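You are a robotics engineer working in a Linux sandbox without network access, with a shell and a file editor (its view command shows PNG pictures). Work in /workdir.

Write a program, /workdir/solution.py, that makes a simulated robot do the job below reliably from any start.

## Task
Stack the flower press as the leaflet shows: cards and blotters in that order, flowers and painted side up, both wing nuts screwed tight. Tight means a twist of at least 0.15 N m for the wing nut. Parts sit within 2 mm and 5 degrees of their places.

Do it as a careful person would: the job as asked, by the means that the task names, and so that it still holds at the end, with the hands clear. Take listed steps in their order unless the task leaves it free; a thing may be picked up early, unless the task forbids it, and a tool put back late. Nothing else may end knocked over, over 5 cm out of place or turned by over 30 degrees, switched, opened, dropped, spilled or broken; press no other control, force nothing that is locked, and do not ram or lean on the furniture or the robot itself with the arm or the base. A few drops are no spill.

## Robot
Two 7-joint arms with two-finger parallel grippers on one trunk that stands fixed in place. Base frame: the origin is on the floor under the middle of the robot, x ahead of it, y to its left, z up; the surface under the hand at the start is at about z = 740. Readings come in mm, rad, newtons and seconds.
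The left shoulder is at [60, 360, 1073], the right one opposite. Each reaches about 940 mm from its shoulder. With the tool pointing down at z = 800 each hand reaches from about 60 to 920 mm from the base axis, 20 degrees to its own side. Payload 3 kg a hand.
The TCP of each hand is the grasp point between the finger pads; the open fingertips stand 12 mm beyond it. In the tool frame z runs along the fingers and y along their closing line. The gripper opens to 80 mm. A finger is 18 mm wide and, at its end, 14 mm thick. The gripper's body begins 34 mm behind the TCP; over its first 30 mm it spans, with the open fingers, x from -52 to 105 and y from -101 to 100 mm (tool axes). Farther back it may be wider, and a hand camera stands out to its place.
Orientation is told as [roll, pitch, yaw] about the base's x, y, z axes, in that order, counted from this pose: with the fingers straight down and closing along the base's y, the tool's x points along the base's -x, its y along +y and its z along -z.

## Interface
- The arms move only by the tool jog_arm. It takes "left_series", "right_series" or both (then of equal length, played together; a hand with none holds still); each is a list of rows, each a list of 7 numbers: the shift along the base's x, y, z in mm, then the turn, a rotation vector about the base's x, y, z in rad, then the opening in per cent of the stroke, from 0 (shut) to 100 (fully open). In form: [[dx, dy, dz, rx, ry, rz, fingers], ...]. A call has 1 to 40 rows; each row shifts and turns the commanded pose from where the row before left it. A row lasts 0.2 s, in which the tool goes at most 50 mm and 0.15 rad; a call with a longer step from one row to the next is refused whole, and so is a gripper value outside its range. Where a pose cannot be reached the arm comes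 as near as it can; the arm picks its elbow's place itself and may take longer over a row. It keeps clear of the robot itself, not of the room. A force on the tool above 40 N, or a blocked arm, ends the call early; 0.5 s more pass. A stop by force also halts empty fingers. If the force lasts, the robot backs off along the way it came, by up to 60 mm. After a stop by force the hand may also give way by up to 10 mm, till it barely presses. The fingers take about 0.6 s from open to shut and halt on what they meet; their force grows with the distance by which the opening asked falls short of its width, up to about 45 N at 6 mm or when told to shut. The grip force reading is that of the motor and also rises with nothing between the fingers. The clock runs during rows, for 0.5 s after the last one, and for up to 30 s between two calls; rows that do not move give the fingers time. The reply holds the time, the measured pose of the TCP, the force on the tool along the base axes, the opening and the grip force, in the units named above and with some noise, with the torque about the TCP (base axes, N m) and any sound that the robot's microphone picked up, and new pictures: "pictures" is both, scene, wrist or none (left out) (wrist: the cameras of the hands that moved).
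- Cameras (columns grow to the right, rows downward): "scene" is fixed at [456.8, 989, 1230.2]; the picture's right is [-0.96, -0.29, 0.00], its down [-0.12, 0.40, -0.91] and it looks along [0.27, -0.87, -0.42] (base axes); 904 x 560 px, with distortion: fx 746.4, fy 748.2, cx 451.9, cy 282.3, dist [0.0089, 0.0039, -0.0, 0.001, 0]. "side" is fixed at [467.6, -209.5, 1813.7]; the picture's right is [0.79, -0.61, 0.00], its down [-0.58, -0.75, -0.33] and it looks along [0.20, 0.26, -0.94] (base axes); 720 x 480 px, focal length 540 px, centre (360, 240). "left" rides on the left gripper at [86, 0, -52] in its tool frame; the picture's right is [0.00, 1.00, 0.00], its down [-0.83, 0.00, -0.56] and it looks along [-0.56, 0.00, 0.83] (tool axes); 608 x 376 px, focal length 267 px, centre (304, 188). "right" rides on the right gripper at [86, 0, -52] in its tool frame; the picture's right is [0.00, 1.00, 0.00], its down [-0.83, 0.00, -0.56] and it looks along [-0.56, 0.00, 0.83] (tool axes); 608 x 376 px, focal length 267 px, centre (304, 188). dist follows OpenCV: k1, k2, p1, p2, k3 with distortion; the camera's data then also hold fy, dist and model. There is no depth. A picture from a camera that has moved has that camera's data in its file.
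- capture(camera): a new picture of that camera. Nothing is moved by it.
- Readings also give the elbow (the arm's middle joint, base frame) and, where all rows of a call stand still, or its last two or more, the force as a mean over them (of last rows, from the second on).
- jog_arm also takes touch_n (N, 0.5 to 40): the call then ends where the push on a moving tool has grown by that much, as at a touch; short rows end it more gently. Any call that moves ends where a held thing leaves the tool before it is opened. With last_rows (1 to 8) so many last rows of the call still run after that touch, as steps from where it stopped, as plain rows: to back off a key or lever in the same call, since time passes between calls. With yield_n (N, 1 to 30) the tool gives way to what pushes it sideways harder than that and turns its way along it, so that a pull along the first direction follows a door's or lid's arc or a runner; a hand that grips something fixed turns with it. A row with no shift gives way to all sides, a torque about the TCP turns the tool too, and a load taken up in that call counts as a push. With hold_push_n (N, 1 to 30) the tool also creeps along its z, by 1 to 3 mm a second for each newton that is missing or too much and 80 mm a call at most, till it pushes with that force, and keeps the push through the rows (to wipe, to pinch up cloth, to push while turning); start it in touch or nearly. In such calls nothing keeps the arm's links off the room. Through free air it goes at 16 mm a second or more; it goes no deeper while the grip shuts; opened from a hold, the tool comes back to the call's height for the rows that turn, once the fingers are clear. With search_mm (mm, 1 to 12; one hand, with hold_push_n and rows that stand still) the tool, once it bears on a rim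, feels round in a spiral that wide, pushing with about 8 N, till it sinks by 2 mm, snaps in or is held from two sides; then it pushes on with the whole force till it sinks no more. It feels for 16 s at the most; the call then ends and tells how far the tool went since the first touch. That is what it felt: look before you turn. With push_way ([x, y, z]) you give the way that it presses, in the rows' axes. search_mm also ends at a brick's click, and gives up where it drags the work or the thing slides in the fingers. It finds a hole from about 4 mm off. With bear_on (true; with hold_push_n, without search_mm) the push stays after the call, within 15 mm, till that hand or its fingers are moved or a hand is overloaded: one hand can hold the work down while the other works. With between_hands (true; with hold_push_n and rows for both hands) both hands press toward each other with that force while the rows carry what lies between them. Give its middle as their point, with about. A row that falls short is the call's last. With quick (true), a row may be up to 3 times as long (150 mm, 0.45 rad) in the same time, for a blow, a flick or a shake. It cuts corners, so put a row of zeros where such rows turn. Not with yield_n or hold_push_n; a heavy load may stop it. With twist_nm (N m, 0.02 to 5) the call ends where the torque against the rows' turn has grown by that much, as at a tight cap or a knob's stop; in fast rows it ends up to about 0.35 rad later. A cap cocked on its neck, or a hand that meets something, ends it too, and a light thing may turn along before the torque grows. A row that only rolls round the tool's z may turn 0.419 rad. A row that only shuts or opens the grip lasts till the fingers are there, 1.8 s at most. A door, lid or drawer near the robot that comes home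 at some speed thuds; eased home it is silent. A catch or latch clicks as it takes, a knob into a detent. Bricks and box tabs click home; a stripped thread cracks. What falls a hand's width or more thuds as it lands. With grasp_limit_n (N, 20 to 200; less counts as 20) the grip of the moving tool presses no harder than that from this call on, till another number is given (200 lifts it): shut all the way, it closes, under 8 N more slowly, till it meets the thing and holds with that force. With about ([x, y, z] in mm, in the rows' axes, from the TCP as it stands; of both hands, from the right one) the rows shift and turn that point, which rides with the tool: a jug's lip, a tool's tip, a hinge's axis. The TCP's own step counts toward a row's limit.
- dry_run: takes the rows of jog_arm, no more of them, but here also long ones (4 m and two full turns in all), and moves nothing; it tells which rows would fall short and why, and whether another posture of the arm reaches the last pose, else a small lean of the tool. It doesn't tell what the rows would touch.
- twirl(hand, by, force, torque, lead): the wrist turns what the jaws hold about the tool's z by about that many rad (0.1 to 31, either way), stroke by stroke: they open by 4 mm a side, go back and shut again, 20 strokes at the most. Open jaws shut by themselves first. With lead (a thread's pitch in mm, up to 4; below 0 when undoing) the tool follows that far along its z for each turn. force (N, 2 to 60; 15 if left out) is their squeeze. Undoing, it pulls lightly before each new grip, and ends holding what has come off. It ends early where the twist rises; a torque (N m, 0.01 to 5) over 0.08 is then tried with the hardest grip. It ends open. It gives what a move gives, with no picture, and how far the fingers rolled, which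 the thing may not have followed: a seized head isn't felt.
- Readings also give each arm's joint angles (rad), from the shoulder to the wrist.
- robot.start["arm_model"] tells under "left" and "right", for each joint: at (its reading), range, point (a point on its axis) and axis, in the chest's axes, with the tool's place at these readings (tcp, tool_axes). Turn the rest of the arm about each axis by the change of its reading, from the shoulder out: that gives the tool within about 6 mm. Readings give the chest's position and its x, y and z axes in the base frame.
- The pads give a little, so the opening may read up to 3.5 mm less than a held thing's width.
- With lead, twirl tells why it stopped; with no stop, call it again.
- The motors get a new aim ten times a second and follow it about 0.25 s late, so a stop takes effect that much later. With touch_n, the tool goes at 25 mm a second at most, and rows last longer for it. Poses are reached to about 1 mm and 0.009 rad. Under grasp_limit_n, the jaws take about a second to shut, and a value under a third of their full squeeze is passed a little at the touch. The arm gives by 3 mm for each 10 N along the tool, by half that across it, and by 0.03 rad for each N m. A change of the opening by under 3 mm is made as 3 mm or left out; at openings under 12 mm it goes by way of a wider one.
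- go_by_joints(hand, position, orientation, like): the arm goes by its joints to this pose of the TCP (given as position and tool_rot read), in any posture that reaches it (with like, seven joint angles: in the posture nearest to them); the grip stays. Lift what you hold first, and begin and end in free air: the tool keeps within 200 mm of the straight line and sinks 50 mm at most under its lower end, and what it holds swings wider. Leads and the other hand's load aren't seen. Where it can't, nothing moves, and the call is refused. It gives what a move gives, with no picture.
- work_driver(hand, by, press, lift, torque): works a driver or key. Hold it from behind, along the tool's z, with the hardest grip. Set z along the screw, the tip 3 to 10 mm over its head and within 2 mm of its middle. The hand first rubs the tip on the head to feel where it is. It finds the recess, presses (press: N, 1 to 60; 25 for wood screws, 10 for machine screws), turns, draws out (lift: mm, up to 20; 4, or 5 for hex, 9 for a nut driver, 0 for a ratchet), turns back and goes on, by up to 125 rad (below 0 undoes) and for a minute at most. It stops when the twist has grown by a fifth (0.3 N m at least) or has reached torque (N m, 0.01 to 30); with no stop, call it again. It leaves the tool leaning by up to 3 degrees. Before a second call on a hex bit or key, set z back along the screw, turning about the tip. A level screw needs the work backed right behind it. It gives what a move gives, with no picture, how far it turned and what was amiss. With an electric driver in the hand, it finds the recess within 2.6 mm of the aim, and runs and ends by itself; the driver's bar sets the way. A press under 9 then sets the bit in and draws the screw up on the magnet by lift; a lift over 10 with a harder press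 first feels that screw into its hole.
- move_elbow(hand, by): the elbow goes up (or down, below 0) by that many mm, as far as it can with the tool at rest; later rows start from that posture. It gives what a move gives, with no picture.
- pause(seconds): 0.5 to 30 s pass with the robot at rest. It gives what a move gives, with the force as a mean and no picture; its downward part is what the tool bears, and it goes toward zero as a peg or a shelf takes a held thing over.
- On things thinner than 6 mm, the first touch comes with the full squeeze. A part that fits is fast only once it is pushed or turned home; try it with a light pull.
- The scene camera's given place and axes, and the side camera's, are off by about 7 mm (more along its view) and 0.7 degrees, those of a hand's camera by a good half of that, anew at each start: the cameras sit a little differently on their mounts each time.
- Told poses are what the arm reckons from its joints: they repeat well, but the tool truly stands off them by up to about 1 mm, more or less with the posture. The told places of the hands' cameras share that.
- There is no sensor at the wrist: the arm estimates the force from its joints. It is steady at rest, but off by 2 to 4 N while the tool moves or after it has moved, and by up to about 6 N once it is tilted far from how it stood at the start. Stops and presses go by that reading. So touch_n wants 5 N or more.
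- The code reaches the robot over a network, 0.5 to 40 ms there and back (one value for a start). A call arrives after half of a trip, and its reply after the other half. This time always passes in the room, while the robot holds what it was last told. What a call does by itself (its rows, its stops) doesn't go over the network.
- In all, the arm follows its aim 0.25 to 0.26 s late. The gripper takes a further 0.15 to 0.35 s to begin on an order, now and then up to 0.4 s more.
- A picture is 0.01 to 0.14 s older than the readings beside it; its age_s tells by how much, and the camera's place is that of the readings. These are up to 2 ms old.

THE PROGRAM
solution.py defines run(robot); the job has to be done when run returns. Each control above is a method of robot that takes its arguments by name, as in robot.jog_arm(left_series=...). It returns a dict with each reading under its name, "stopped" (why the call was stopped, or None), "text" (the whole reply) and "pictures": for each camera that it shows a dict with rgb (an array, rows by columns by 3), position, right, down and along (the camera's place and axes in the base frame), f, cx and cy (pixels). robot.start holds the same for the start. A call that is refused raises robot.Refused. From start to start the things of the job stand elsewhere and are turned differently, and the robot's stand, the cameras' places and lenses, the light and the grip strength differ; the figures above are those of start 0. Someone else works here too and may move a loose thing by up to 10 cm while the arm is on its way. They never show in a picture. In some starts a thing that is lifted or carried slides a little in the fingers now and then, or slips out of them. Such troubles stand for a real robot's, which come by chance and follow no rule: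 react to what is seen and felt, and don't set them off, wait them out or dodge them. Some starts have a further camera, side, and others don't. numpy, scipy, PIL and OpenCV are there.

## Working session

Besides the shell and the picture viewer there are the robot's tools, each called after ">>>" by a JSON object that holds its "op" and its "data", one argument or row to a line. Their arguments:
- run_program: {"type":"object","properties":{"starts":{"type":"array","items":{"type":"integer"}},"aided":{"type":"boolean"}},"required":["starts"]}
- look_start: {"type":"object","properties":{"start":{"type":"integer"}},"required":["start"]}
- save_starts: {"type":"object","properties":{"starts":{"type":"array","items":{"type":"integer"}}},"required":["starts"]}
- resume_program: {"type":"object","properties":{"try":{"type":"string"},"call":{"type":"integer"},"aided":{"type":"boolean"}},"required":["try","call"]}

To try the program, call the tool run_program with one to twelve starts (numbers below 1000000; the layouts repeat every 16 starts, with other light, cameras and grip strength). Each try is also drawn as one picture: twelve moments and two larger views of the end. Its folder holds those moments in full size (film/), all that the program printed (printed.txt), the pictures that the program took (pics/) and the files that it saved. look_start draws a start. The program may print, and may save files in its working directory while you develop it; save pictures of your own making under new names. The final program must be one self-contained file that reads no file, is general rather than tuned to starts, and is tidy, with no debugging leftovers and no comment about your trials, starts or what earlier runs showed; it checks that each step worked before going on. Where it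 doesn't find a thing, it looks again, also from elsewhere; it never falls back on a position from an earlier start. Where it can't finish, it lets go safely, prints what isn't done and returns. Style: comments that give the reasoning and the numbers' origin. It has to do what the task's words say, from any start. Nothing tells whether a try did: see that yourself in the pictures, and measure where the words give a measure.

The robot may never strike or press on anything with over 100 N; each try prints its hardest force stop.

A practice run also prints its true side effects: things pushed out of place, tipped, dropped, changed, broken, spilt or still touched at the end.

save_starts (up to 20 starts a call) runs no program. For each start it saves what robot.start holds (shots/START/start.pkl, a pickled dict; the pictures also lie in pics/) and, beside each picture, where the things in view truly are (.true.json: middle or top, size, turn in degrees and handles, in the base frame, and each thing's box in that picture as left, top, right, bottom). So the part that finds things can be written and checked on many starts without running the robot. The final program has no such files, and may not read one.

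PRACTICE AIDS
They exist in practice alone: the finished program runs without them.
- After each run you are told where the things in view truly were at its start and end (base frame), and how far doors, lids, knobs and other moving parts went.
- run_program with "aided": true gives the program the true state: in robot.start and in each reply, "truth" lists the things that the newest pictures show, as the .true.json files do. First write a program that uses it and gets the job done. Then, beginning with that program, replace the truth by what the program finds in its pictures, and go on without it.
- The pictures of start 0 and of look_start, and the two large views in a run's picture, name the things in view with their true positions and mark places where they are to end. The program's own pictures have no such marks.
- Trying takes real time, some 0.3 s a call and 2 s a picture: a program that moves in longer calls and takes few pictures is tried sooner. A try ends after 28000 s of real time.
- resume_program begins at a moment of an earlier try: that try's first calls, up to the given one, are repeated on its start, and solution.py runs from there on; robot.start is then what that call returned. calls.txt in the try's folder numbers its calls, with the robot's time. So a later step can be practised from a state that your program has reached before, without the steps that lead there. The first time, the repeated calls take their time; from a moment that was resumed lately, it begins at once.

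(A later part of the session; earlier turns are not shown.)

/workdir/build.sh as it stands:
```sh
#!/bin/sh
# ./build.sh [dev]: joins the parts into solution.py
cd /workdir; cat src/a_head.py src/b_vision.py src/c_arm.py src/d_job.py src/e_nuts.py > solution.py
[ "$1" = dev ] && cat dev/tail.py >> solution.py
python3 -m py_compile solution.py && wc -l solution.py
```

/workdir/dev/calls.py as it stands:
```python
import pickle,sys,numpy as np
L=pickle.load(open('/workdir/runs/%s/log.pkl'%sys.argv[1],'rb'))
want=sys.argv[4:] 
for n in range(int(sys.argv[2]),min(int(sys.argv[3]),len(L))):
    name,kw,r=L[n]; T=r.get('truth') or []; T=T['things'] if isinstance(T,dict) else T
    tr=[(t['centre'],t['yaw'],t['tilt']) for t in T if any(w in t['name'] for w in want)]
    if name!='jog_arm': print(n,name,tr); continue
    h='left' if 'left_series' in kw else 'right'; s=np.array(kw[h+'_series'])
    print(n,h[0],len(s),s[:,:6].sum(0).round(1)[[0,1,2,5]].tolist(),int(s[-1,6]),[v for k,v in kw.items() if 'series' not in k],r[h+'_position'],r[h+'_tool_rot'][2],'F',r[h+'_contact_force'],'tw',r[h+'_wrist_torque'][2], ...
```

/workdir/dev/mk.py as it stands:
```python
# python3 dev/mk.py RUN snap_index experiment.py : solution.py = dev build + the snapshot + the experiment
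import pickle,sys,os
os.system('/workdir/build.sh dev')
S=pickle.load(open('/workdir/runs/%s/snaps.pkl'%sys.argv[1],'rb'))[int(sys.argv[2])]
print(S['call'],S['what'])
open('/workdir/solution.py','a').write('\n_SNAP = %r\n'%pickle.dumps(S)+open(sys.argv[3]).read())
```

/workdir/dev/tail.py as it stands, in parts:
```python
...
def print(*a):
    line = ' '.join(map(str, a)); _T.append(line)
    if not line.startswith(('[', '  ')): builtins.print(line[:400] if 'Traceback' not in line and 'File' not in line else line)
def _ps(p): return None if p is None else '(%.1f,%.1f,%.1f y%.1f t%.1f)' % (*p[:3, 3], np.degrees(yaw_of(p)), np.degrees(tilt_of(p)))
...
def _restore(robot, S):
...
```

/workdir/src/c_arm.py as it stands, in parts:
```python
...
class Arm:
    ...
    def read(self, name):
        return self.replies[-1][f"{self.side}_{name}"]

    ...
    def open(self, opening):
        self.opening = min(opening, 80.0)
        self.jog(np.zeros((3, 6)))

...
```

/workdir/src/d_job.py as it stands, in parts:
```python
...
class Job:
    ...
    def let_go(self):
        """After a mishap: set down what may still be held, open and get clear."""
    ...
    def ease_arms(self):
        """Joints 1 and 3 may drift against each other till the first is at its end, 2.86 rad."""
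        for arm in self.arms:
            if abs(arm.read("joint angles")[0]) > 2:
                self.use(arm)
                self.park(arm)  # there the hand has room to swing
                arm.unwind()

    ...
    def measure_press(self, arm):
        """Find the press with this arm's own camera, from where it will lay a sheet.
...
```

>>> {"op": "resume_program", "data": {
  "try": "043_start127",
  "call": 394,
  "aided": true
}}

```text
start 127: the program ran to its end; ended at 1172 s after 309 calls; force stops 1, the hardest at 40 N; side effects: none; picture: runs/049_start127/film.png
truly, at the start (base frame, mm): press base middle [749.0, -27.0, 768.0], turned -2.0 degrees; press card middle [507.0, 256.0, 756.0], turned -92.0 degrees; pansy blotter middle [722.0, -259.0, 755.0], turned -80.0 degrees; press card middle [593.0, 254.0, 756.0], turned -91.0 degrees; fern blotter middle [552.0, -285.0, 755.0], turned -80.0 degrees; press card middle [679.0, 253.0, 756.0], turned -90.0 degrees; daisy blotter middle [637.0, -272.0, 755.0], turned -82.0 degrees; press card middle [765.0, 251.0, 756.0], turned -89.0 degrees; top board middle [807.0, -246.0, 759.0], turned -81.0 degrees; wing nut middle [836.0, 126.0, 750.0], turned 58.0 degrees; wing nut middle [581.0, 22.0, 750.0], turned 34.0 degrees; drying rest middle [680.0, -266.0, 747.0], turned -81.0 degrees
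truly, at the end (base frame, mm): press base middle [670.0, -57.0, 768.0], turned -3.0 degrees; press card middle [670.0, -57.0, 754.0], turned -3.0 degrees; pansy blotter middle [669.0, -56.0, 757.0], turned 177.0 degrees; press card middle [669.0, -57.0, 761.0], turned -3.0 degrees; fern blotter middle [669.0, -56.0, 764.0], turned 177.0 degrees; press card middle [669.0, -57.0, 768.0], turned -3.0 degrees; daisy blotter middle [670.0, -57.0, 771.0], turned 177.0 degrees; press card middle [670.0, -56.0, 775.0], turned -3.0 degrees; top board middle [669.0, -57.0, 782.0], turned 177.0 degrees; wing nut middle [529.0, -166.0, 746.0], turned 123.0 degrees; wing nut middle [588.0, -53.0, 797.0], turned -163.0 degrees; drying rest middle [680.0, -266.0, 747.0], turned -81.0 degrees; drying rest middle [636.0, 253.0, 747.0], turned -91.0 degrees; leaflet middle [985.0, 27.0, 873.0], turned -87.0 degrees
FETCHED 26 [([657.0, 111.0, 750.0], 44.0, 0)]
THROWN 44 [([572.0, 52.0, 746.0], -177.0, 109)] [ 102. -104.]
RIGHTED 63 [([691.0, -41.0, 797.0], -26.0, 0)] [692. -38.]
THROWN 81 [([621.0, -190.0, 746.0], 124.0, 109)] [ 41. 136.]
MISHAP 98 the fingers have landed on something [([621.0, -190.0, 746.0], 124.0, 109)]
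EASED [-0.944, 0.705] [[0.705, 0.468, -0.363, 2.217, 0.752, 0.321, -0.942]]
FETCHED 127 [([545.0, -174.0, 746.0], 123.0, 109)]
RIGHTED 144 [([709.0, -74.0, 797.0], 26.0, 0)] [710. -78.]
THROWN 161 [([523.0, 53.0, 750.0], 2.0, 0)] [ 151. -102.]
THROWN 184 [([601.0, -182.0, 746.0], 80.0, 115)] [ 62. 129.]
FETCHED 202 [([504.0, -182.0, 746.0], 83.0, 109)]
RIGHTED 220 [([709.0, -74.0, 797.0], 14.0, 0)] [710. -78.]
THROWN 236 [([681.0, -123.0, 746.0], -23.0, 115)] [-15.  66.]
FETCHED 255 [([677.0, -272.0, 746.0], -29.0, 109)]
FETCHED 273 [([676.0, -272.0, 746.0], 17.0, 109)]
RIGHTED 290 [([711.0, -74.0, 797.0], 14.0, 0)] [710. -78.]
THROWN 309 [([529.0, -166.0, 746.0], 123.0, 109)] [134. 116.]
END t=1172 calls=310
```

```bash
cd /workdir && python3 - <<'E'
import pickle,os
L=pickle.load(open('runs/049_start127/log.pkl','rb'))
for i,(n,kw,r) in enumerate(L):
    if 'limit at' in (r.get('stopped') or ''): os.system('python3 dev/calls.py 049_start127 %d %d | cut -c1-170'%(i-2,i+3))
M=pickle.load(open('runs/043_start127/log.pkl','rb'))
print([(i,r['right_joint angles'][0]) for i,(n,kw,r) in enumerate(M) if 'right_joint angles' in r and i%12==0 and i>380],[(i,M[i][2]['right_joint angles'][:3]) for i in (len(M)-3,len(M)-2)],len(M))
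E
cat > dev/x7.py <<'E'
def _run(robot):
    j = _restore(robot, pickle.loads(_SNAP))
    print('BEFORE', [a.read('joint angles') for a in j.arms]); j.busy = j.right
    j.let_go(); j.ease_arms()
    print('AFTER', [a.read('joint angles') for a in j.arms], _ps(j.right.pose), _R.log[-1][0], _R.log[-1][2]['stopped'])
    j.measure_press(j.right); print('PRESS', _ps(j.press), j.right.read('joint angles'))
E
python3 dev/mk.py 043_start127 10 dev/x7.py
```

```text
124 r 8 [-0.6, -0.0, -77.6, 0.0] 0 [] [548.4, -174.4, 757.8] 1.978 F [0.0, -1.1, 1.1] tw 0.02 w 16.7  
125 r 4 [0.3, -0.0, -5.3, -0.0] 0 [6.0] [549.1, -174.6, 752.4] 1.978 F [0.7, -0.4, 1.4] tw 0.09 w 16.7  
126 r 3 [0.0, 0.0, 0.0, 0.0] 60 [] [549.2, -174.5, 752.4] 1.978 F [0.3, -0.7, 2.7] tw 0.03 w 38.8 stopped in row 1 ( 
127 r 6 [0.0, 0.0, 82.6, 0.0] 60 [] [549.6, -175.1, 835.0] 1.978 F [-0.6, 0.2, -1.4] tw -0.04 w 47.9  
128 capture []
[(384, 1.028), (396, 2.784), (408, 1.021), (420, 0.892), (444, 0.457), (456, 0.737), (468, 0.674), (480, 0.269), (492, 0.218), (504, 0.208), (516, 0.578), (528, 0.396), (540, 0.188), (552, 0.312), (564, 0.314)] [(569, [0.323, 0.932, 0.12]), (570, [0.504, -0.042, 0.119])] 572
1841 solution.py
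394 screw a wing nut on
```

```bash
cd /workdir && ls && cat build.sh && cat dev/x7.py && cat dev/tail.py && wc -l src/*.py
```

```text
__pycache__
build.sh
dev
pics
runs
shots
solution.py
src
start0
summ.py
#!/bin/sh
# ./build.sh [dev]: joins the parts into solution.py
cd /workdir; cat src/a_head.py src/b_vision.py src/c_arm.py src/d_job.py src/e_nuts.py > solution.py
[ "$1" = dev ] && cat dev/tail.py >> solution.py
python3 -m py_compile solution.py && wc -l solution.py
def _run(robot):
    j = _restore(robot, pickle.loads(_SNAP))
    print('BEFORE', [a.read('joint angles') for a in j.arms]); j.busy = j.right
    j.let_go(); j.ease_arms()
    print('AFTER', [a.read('joint angles') for a in j.arms], _ps(j.right.pose), _R.log[-1][0], _R.log[-1][2]['stopped'])
    j.measure_press(j.right); print('PRESS', _ps(j.press), j.right.read('joint angles'))


# ---- development harness (not part of the final program)
import pickle, traceback, time as _time
_run = run
import builtins
_T = []
def print(*a):
    line = ' '.join(map(str, a)); _T.append(line)
    if not line.startswith(('[', '  ')): builtins.print(line[:400] if 'Traceback' not in line and 'File' not in line else line)
def _ps(p): return None if p is None else '(%.1f,%.1f,%.1f y%.1f t%.1f)' % (*p[:3, 3], np.degrees(yaw_of(p)), np.degrees(tilt_of(p)))
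class _Rec:
    def __init__(s, r): s.r = r; s.start = r.start; s.Refused = r.Refused; s.log = [('start', {}, s.strip(r.start))]; s.t = 0
    def strip(s, x):
        x = dict(x); x['pictures'] = {k: {**v, 'rgb': cv2.imencode('.png', v['rgb'])[1] if 0 else None} for k, v in (x.get('pictures') or {}).items()}; return x
    def __getattr__(s, n):
        def call(**kw):
            x = getattr(s.r, n)(**kw); s.log.append((n, kw, s.strip(x))); s.t = x.get('time_s', s.t); return x
        return call
def _trace(owner, name, fmt):
    f = owner[name] if isinstance(owner, dict) else getattr(owner, name)
    def g(*a, **k):
        r = f(*a, **k); print('[%d t%.0f] %s %s' % (len(_R.log) - 1, _R.t, name, fmt(r, *a))); return r
    owner.__setitem__(name, g) if isinstance(owner, dict) else setattr(owner, name, g)
_G = globals()
_M = {}; _Q = {}
_trace(_G, 'calibrate', lambda r, arm, *a: '%s %.2f %s' % (arm.side, r, _M.__setitem__(arm.side, arm.mount) or arm.mount[:3, 3].round(1)))
_trace(_G, 'measure_board', lambda r, v, b, g: '%s %s' % (b.name, _ps(r)))
_trace(_G, 'measure_held', lambda r, v, b, h: '%s was %s' % (_ps(r), _ps(h)))
_trace(_G, 'measure_stack', lambda r, v, b, g: '%s %s %s' % (v.arm.side, b.name, _ps(r)))
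_trace(_G, 'measure_nut', lambda r, *a: '%s %s q%.2f' % (_ps(r[0]), 'up' if r[1] is STANDING else 'FALLEN', r[2]))
_trace(Job, 'right_nut', lambda r, j, *a: _ps(j.nuts[-1]))
_trace(Job, 'survey', lambda r, j: 'press %s leaflet %s sheets %d nuts %s' % (j.press is not None and _ps(j.press), j.leaflet is not None and _ps(j.leaflet), len(j.sheets), [n[:2, 3].round().tolist() for n in j.nuts]))
_trace(Job, 'choose_site', lambda r, *a: r is not None and _ps(r))
_trace(Job, 'drag_clear', lambda r, *a: _ps(r))
_trace(Job, 'free_grips', lambda r, *a: [round(g[0, 3]) for g in r])
_trace(Job, 'nut_on_bolt', lambda r, j, *a: '%s turned %.1f' % (_ps(r), j.turned / np.pi))
_trace(Job, 'turn_nut', lambda r, j, arm, *a: '%s turned %.2f %s %s' % (r, j.turned / np.pi, arm.pose[:3, 3].round(1), arm.force))
_trace(Job, 'draw_in', lambda r, *a: _ps(r))
_trace(Job, 'fetch_nut', lambda r, j, *a: _ps(j.nuts[-1]))
Job.inspect.__defaults__ = (measure_board,)
_S = []; _retry = Job.retry
def _snap(j, what, step, *a):
    import copy
    _S.append(dict(call=len(_R.log) - 1, what=what, busy=j.busy and j.busy.side, arms=[(x.mount, x.opening) for x in j.arms],
                   state=copy.deepcopy({k: v for k, v in vars(j).items() if k not in ('left', 'right', 'arms', 'busy', 'sheets', 'sheet', 'stack')}),
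                   sheets=[(b.name, p) for b, p in j.sheets], stack=len(j.stack)))
    print('[%d t%.0f] STEP %s' % (len(_R.log) - 1, _R.t, what))
    return _retry(j, what, step, *a)
Job.retry = _snap
def _restore(robot, S):
    start = dict(robot.start)
    for side in ('left', 'right'):
        r = robot.capture(camera=side); start.setdefault('pictures', {})[side] = r['pictures'][side]
    robot.start = start
    for side, q in (('left', [0.124, 0.131, 0.099, 1.888, -0.014, 1.122, 0.227]), ('right', [0.04, -0.009, 0.01, 2.327, 0.0, 0.824, 0.051])): _Q[side] = q
    j = Job(robot); robot.start = {**start, **{s + '_joint angles': q for s, q in _Q.items()}}; vars(j).update(S['state']); j.busy = max(j.arms, key=lambda a: a.pose[0, 3] - abs(a.pose[1, 3]))
    for x, (m, o) in zip(j.arms, S['arms']): x.mount, x.opening = m, o; _M[x.side] = m
    j.sheets = [[[b for b in ORDER if b.name == n][0], p] for n, p in S['sheets']]; j.stack = [BASE, *ORDER][:S['stack']]
    return j
def run(robot):
    global _R
    _R = _Rec(robot)
    try: _run(_R)
    except Exception: print(traceback.format_exc()[-1500:])
    print('END t=%.0f calls=%d' % (_R.t, len(_R.log)))
    open('trace.txt', 'w').write('\n'.join(_T) + '\n')
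    pickle.dump(_R.log, open('log.pkl', 'wb')); pickle.dump(_M, open('mounts.pkl', 'wb')); pickle.dump(_S, open('snaps.pkl', 'wb'))
  139 src/a_head.py
  497 src/b_vision.py
  195 src/c_arm.py
  613 src/d_job.py
  329 src/e_nuts.py
 1773 total
```

```bash
cd /workdir && cat src/a_head.py src/c_arm.py
```

```text
"""Stack the flower press as its leaflet shows and screw both wing nuts tight.

The holes clear the bolts by 0.7 mm, but the hand cameras sit several mm off
their told places.  So each hand first calibrates its camera on a sheet.  From
then on a part is found by its colour, measured by its outline just before it
is taken, measured again in the hand, and checked once it has been put down.

Units are mm, rad, N and N m.  A pose is a 4 x 4 matrix in the base frame.  A
hand's pose has its origin at the TCP, z up toward the wrist, y along the
closing line and x pointing away from the camera.  A board's pose has its
origin in the middle of the top face and x along the length; a nut's has it
under the flange and x along the wings.
"""
from collections import namedtuple
from contextlib import suppress
from functools import cached_property, partial
from itertools import chain, islice, product

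import cv2
import numpy as np
from scipy.optimize import least_squares
from scipy.spatial.transform import Rotation

# ------------------------------------------------------------------ the parts
# All sizes were measured on the parts.

Board = namedtuple("Board", "name colour length width thick")
BASE = Board("base", "wood", 200.0, 60.0, 12.0)
CARD = Board("card", "wood", 194.0, 54.0, 4.0)
PANSY = Board("pansy blotter", "pink", 194.0, 54.0, 3.0)
FERN = Board("fern blotter", "yellow", 194.0, 54.0, 3.0)
DAISY = Board("daisy blotter", "blue", 194.0, 54.0, 3.0)
TOP = Board("top board", "green", 200.0, 56.0, 10.0)
ORDER = (CARD, PANSY, CARD, FERN, CARD, DAISY, CARD, TOP)  # leaflet steps 2 to 9

TABLE = 740.0
RAILS = TABLE + 14.0     # the sheets lie on drying rests of this height
BOLT_X = 82.0            # bolts and holes lie this far from a board's middle
BOLT_R = 3.0
BOLT_TOP = TABLE + 57.0
HOLE_R = 3.72
NUT_HEIGHT = 20.0
# A wing's outline as (distance from the axis, height over the flange's foot).
WING = ((4.6, 4.4), (10.3, 3.5), (15.3, 10.3), (15.9, 15.8), (14.8, 18.7),
        (13.2, 18.6), (9.5, 14.5), (7.5, 11.0))

# The leaflet is 420 mm wide and leans back by 0.675 mm for each mm of height.
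# Its bottom row has three green drawings about 38 mm over the table; seen from
# the front in that plane, they lie so far back and to the left of its middle.
LEAFLET_HALF, LEAFLET_LEAN = 210.0, 0.675
DRAWINGS_HEIGHT, DRAWINGS = 38.0, ((43.0, 152.0), (33.0, -47.0), (30.0, -151.0))

# Colours as ranges of log(R/G), log(G/B) and log(G), each less the table's own
# value in the same picture, which takes out the camera's cast and exposure.
COLOURS = {
    "wood": ((0.11, 0.50), (0.20, 1.10), (-1.00, 0.05)),
    "pink": ((0.07, 0.40), (-0.30, 0.04), (-0.90, 0.40)),
    "yellow": ((-0.10, 0.12), (0.10, 0.90), (-0.30, 0.50)),
    "blue": ((-0.55, -0.09), (-0.45, -0.05), (-0.90, 0.40)),
    "green": ((-0.90, -0.17), (0.12, 1.00), (-1.80, -0.10)),
    "brass": ((0.05, 0.70), (0.80, 4.00), (-1.30, 0.20)),
    "glare": ((0.08, 0.70), (0.20, 4.00), (-1.30, 0.50)),  # brass, also where it mirrors a lamp
    "table": ((-0.08, 0.10), (-0.10, 0.40), (-1.30, 0.40)),
}


class Mishap(Exception):
    """A step went wrong in a way that a fresh look and a new try may mend."""


class Trouble(Exception):
    """A step can't be done; the message says why."""


# ------------------------------------------------------------------- geometry

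def pose_at(x=0.0, y=0.0, z=0.0, yaw=0.0, pitch=0.0, roll=0.0):
    pose = np.eye(4)
    pose[:3, :3] = Rotation.from_euler("xyz", [roll, pitch, yaw]).as_matrix()
    pose[:3, 3] = x, y, z
    return pose


def shifted(pose, x=0.0, y=0.0, z=0.0):
    """The pose, shifted along the base frame's axes."""
    return pose_at(x, y, z) @ pose


def at_height(pose, z):
    return shifted(pose, z=z - pose[2, 3])


def level(pose, z=None):
    """The pose without its tilt, and at height z if that is given."""
    return pose_at(*pose[:2, 3], pose[2, 3] if z is None else z, yaw_of(pose))


def yaw_of(pose):
    return np.arctan2(pose[1, 0] - pose[0, 1], pose[0, 0] + pose[1, 1])


def tilt_of(pose):
    return np.arccos(np.clip(pose[2, 2], -1.0, 1.0))


def wrap(angle, period=2 * np.pi):
    return (angle + period / 2) % period - period / 2


def facing(pose, yaw):
    """Of a two-ended part's two poses, the one whose x is nearer to yaw."""
    if np.cos(yaw_of(pose) - yaw) < 0:
        return pose @ pose_at(yaw=np.pi)
    return pose


def apply(pose, points):
    return np.asarray(points, float) @ pose[:3, :3].T + pose[:3, 3]


def into(pose, points):
    """Points of the base frame, told in the pose's own axes."""
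    return (np.asarray(points, float) - pose[:3, 3]) @ pose[:3, :3]


def apart(a, b):
    """The level distance between two poses."""
    return np.linalg.norm(a[:2, 3] - b[:2, 3])


def box(xs, ys, zs):
    return np.array([(x, y, z) for x in xs for y in ys for z in zs], float)


def circle(radius, z, count=24):
    angle = np.arange(count) * 2 * np.pi / count
    return np.c_[radius * np.cos(angle), radius * np.sin(angle), np.full(count, z)]


# ------------------------------------------------------------------- the arms

TIPS = 12.0         # the fingertips stand this far below the TCP
TRAVEL_Z = 835.0    # here they pass 6 mm over a nut that sits on top of a bolt
ROW_S = 0.2
# By the arm's model, the wrist lies 207 mm behind the TCP and 88 mm off the
# tool's axis, and gets 719 mm from the shoulder at most.  Of that reach of
# 807 mm, some is kept as a bend for steadiness.
WRIST_BACK, WRIST_OFF, REACH = 207.0, 88.0, 790.0
# The hand as boxes (lowest corner, highest corner): its body, its camera and the wrist.
HAND_BOXES = (((-45, -103, 34), (54, 103, 130)), ((-108, -40, 39), (-45, 40, 130)),
              ((-65, -65, 130), (65, 65, 280)))


class Arm:
    """One arm with its hand and camera.  replies[-1] is the robot's latest reply."""

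    def __init__(self, robot, replies, side):
        self.robot, self.replies, self.side = robot, replies, side
        self.sign = 1 if side == "left" else -1
        self.shoulder = np.array([60.0, 360.0 * self.sign, 1073.0])
        self.opening = self.width  # as last asked; 0 while gripping
        picture, eye = robot.start["pictures"][side], np.eye(4)
        axes = np.array([picture["right"], picture["down"], picture["along"]]).T
        eye[:3, :3], eye[:3, 3] = Rotation.from_matrix(axes).as_matrix(), picture["position"]
        self.mount = np.linalg.inv(self.pose) @ eye

    def read(self, name):
        return self.replies[-1][f"{self.side}_{name}"]

    @property
    def pose(self):
        return pose_at(*self.read("position"), *self.read("tool_rot")[::-1])

    @property
    def width(self):
        return self.read("grip_width")

    @property
    def force(self):
        return np.array(self.read("contact_force"))

    # What the arm can do where.

    def bearing(self, pose):
        return np.arctan2(pose[1, 3] - self.shoulder[1], pose[0, 3] - self.shoulder[0])

    def mid_yaw(self, pose):
        """The yaw at which the wrist is in the middle of its range of 2 x 164 degrees."""
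        return self.bearing(pose) - self.sign * np.pi / 4

    def handy(self, pose):
        """Of a part's two poses, the one that the wrist takes more easily."""
        return facing(pose, self.mid_yaw(pose))

    def stretch(self, pose):
        """How much of its reach the arm needs for this pose of the hand."""
        x, y, z = into(pose, self.shoulder)
        return np.hypot(np.hypot(x, y) - WRIST_OFF, z - WRIST_BACK) + WRIST_OFF

    def reaches(self, pose, spare=0.0):
        return (self.stretch(pose) + spare <= REACH
                and abs(wrap(yaw_of(pose) - self.mid_yaw(pose))) < np.radians(156))

    def pulled_in(self, pose):
        """The pose, drawn level toward the shoulder till it is within reach."""
        bearing = self.bearing(pose)
        while self.stretch(pose) > REACH:
            pose = shifted(pose, -5 * np.cos(bearing), -5 * np.sin(bearing))
        return pose

    # Moving.

    def jog(self, rows, **options):
        """Play rows of (shift, turn) with the present opening.  Says why they stopped early."""
        series = [[*map(float, row), min(self.opening / 0.8, 100.0)] for row in rows]
        for first in range(0, len(series), 40):
            reply = self.robot.jog_arm(**{f"{self.side}_series": series[first:first + 40]}, **options)
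            self.replies[:] = [reply]
            if reply["stopped"]:
                if "left the tool" in reply["stopped"]:
                    raise Mishap("it slipped out of the fingers")
                return reply["stopped"]
        return None

    def rows_to(self, target, speed, spin=0.7):
        """Straight rows from the measured pose to target, the yaw going by the wrist's middle."""
        ends = []
        for pose in (self.pose, target):
            yaw = self.mid_yaw(pose) + wrap(yaw_of(pose) - self.mid_yaw(pose))
            lean = Rotation.from_matrix(pose[:3, :3] @ pose_at(yaw=-yaw)[:3, :3]).as_rotvec()
            ends.append(np.r_[pose[:3, 3], lean, yaw])
        way = ends[1] - ends[0]
        turn = np.linalg.norm(way[3:6]) + abs(way[6])
        count = int(max(np.linalg.norm(way[:3]) / speed, turn / spin) / ROW_S) + 1
        path = np.linspace(*ends, count + 1)
        turns = Rotation.from_rotvec(path[:, 3:6]) * Rotation.from_rotvec(path[:, 6:] * (0, 0, 1))
        return np.c_[np.diff(path[:, :3], axis=0), (turns[1:] * turns[:-1].inv()).as_rotvec()]

    def off(self, target):
        """How far the hand is from target; a turn counts as at 80 mm from the TCP."""
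        error = np.linalg.inv(self.pose) @ target
        return max(np.linalg.norm(error[:3, 3]), 80 * Rotation.from_matrix(error[:3, :3]).magnitude())

    def go(self, target, speed=220.0, within=3.0):
        """Go through free air and come to rest there.

        An arm may fall short without saying so, so the readings are checked
        and the rest is made up.  Even the shortest move lands 0.3 to 1 mm off,
        by chance; so each further try is allowed a little more.
        """
        for allowed in within + np.linspace(0, 0.5, 8):
            stopped = self.jog(np.r_[self.rows_to(target, speed), np.zeros((1, 6))])
            if stopped:
                raise Mishap(f"the {self.side} arm was stopped: {stopped}")
            if self.off(target) < allowed:
                return
            if self.off(target) > 1.5 and np.linalg.norm(self.force) > 9:  # in free air it reads up to 6 N
                raise Mishap(f"the {self.side} hand has met something")
        if self.off(target) > 3.5:
            raise Mishap(f"the {self.side} arm can't get there")

    def unwind(self):
        """With the hand where it is, go back to the posture in which the arm began, if it can."""
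        with suppress(self.robot.Refused):
            self.replies[:] = [self.robot.go_by_joints(
                hand=self.side, position=self.read("position"), orientation=self.read("tool_rot"),
                like=self.robot.start[f"{self.side}_joint angles"])]

    def roll_back(self, target):
        """Turn counter-clockwise on the spot to target's yaw; a plain roll may go twice as fast."""
        angle = (yaw_of(target) - yaw_of(self.pose) + 1) % (2 * np.pi) - 1
        count = int(abs(angle) / 0.3) + 1
        self.jog([(0, 0, 0, 0, 0, angle / count)] * count)

    def feel(self, target, speed=12.0, force=6.0):
        """Go slowly toward target; says whether something was touched on the way."""
        return bool(self.jog(self.rows_to(target, speed), touch_n=force))

    def bear_down(self, push):
        """Press straight down on what is held.

        The arm gives at its joints, so a push comes with an outward shove of a
        third of it, enough to slide the press.  Drawing the aim back takes
        that away, by 3 N for each mm.
        """
        idle, bearing = self.force, self.bearing(self.pose)
        shove = -push / 3 * np.array([np.cos(bearing), np.sin(bearing)])
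        for _ in range(4):
            self.jog([(*shove / 3 / 3, 0, 0, 0, 0)] * 3 + [(0,) * 6] * 3, hold_push_n=push)
            shove = (self.force - idle)[:2]
            if np.linalg.norm(shove) < 2.5:
                break

    def grip(self, force):
        self.opening = 0.0
        self.jog(np.zeros((3, 6)), grasp_limit_n=force)

    def open(self, opening):
        self.opening = min(opening, 80.0)
        self.jog(np.zeros((3, 6)))

    def rise(self, z=TRAVEL_Z, speed=100.0):
        if self.pose[2, 3] < z - 3:
            self.go(at_height(self.pose, z), speed)

    def look(self):
        return View(self, self.robot.capture(camera=self.side)["pictures"][self.side])


def with_fingers(opening):
    """The hand's boxes and three more round both fingers, which flare outward from their tips."""
    return *HAND_BOXES, *(((-10, -opening / 2 - thick, low), (10, opening / 2 + thick, high))
                          for low, high, thick in ((3 - TIPS, 8, 14), (8, 20, 22), (20, 34, 31)))


def hand_points(pose):
    """Points on the underside of the hand's body and camera."""
    return apply(pose, np.concatenate([
        box(np.linspace(low[0], high[0], 5), np.linspace(low[1], high[1], 9), (low[2], low[2] + 30))
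        for low, high in HAND_BOXES]))


def hand_gap(pose, boxes, points):
    """How far the hand's boxes stay from the points; 0 if they meet one."""
    local = into(pose, points)
    return min(np.linalg.norm(local - local.clip(low, high), axis=1).min() for low, high in boxes)


def finger_points(pose, opening):
    """Points under both fingertips, which are 18 mm wide and 14 mm thick."""
    across = opening / 2 + np.array([0, 7, 14])
    return apply(pose, box((-9, 0, 9), np.r_[across, -across], (-TIPS,)))
```

>>> {"op": "resume_program", "data": {
  "try": "043_start127",
  "call": 396
}}

```text
start 127: the program ran to its end; ended at 670 s after 6 calls; force stops 0; side effects: none; picture: runs/050_start127/film.png
truly, at the start (base frame, mm): press base middle [749.0, -27.0, 768.0], turned -2.0 degrees; press card middle [507.0, 256.0, 756.0], turned -92.0 degrees; pansy blotter middle [722.0, -259.0, 755.0], turned -80.0 degrees; press card middle [593.0, 254.0, 756.0], turned -91.0 degrees; fern blotter middle [552.0, -285.0, 755.0], turned -80.0 degrees; press card middle [679.0, 253.0, 756.0], turned -90.0 degrees; daisy blotter middle [637.0, -272.0, 755.0], turned -82.0 degrees; press card middle [765.0, 251.0, 756.0], turned -89.0 degrees; top board middle [807.0, -246.0, 759.0], turned -81.0 degrees; wing nut middle [836.0, 126.0, 750.0], turned 58.0 degrees; wing nut middle [581.0, 22.0, 750.0], turned 34.0 degrees; drying rest middle [680.0, -266.0, 747.0], turned -81.0 degrees
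truly, at the end (base frame, mm): press base middle [670.0, -57.0, 768.0], turned -3.0 degrees; press card middle [670.0, -57.0, 754.0], turned -3.0 degrees; pansy blotter middle [669.0, -56.0, 757.0], turned 177.0 degrees; press card middle [669.0, -57.0, 761.0], turned -3.0 degrees; fern blotter middle [669.0, -56.0, 764.0], turned 177.0 degrees; press card middle [669.0, -57.0, 768.0], turned -3.0 degrees; daisy blotter middle [670.0, -57.0, 771.0], turned 177.0 degrees; press card middle [670.0, -56.0, 775.0], turned -3.0 degrees; top board middle [669.0, -57.0, 782.0], turned 177.0 degrees; wing nut middle [836.0, 126.0, 750.0], turned 58.0 degrees; wing nut middle [588.0, -53.0, 797.0], turned -163.0 degrees; drying rest middle [680.0, -266.0, 747.0], turned -81.0 degrees; drying rest middle [636.0, 253.0, 747.0], turned -91.0 degrees; leaflet middle [985.0, 27.0, 873.0], turned -87.0 degrees
BEFORE [[-0.103, -0.36, -0.218, 2.702, -0.11, 0.792, -1.801], [2.784, -1.056, -2.107, 1.663, -1.031, 1.063, 1.073]]
AFTER [[-0.103, -0.358, -0.218, 2.7, -0.11, 0.792, -1.801], [0.997, -1.108, -1.241, 2.604, -1.061, 1.335, -1.098]] (429.9,-478.5,980.0 y90.2 t0.3) go_by_joints None
PRESS (670.2,-57.2,797.0 y176.9 t0.0) [2.81, -1.026, -2.143, 1.662, -0.991, 1.044, 1.052]
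END t=670 calls=7
```

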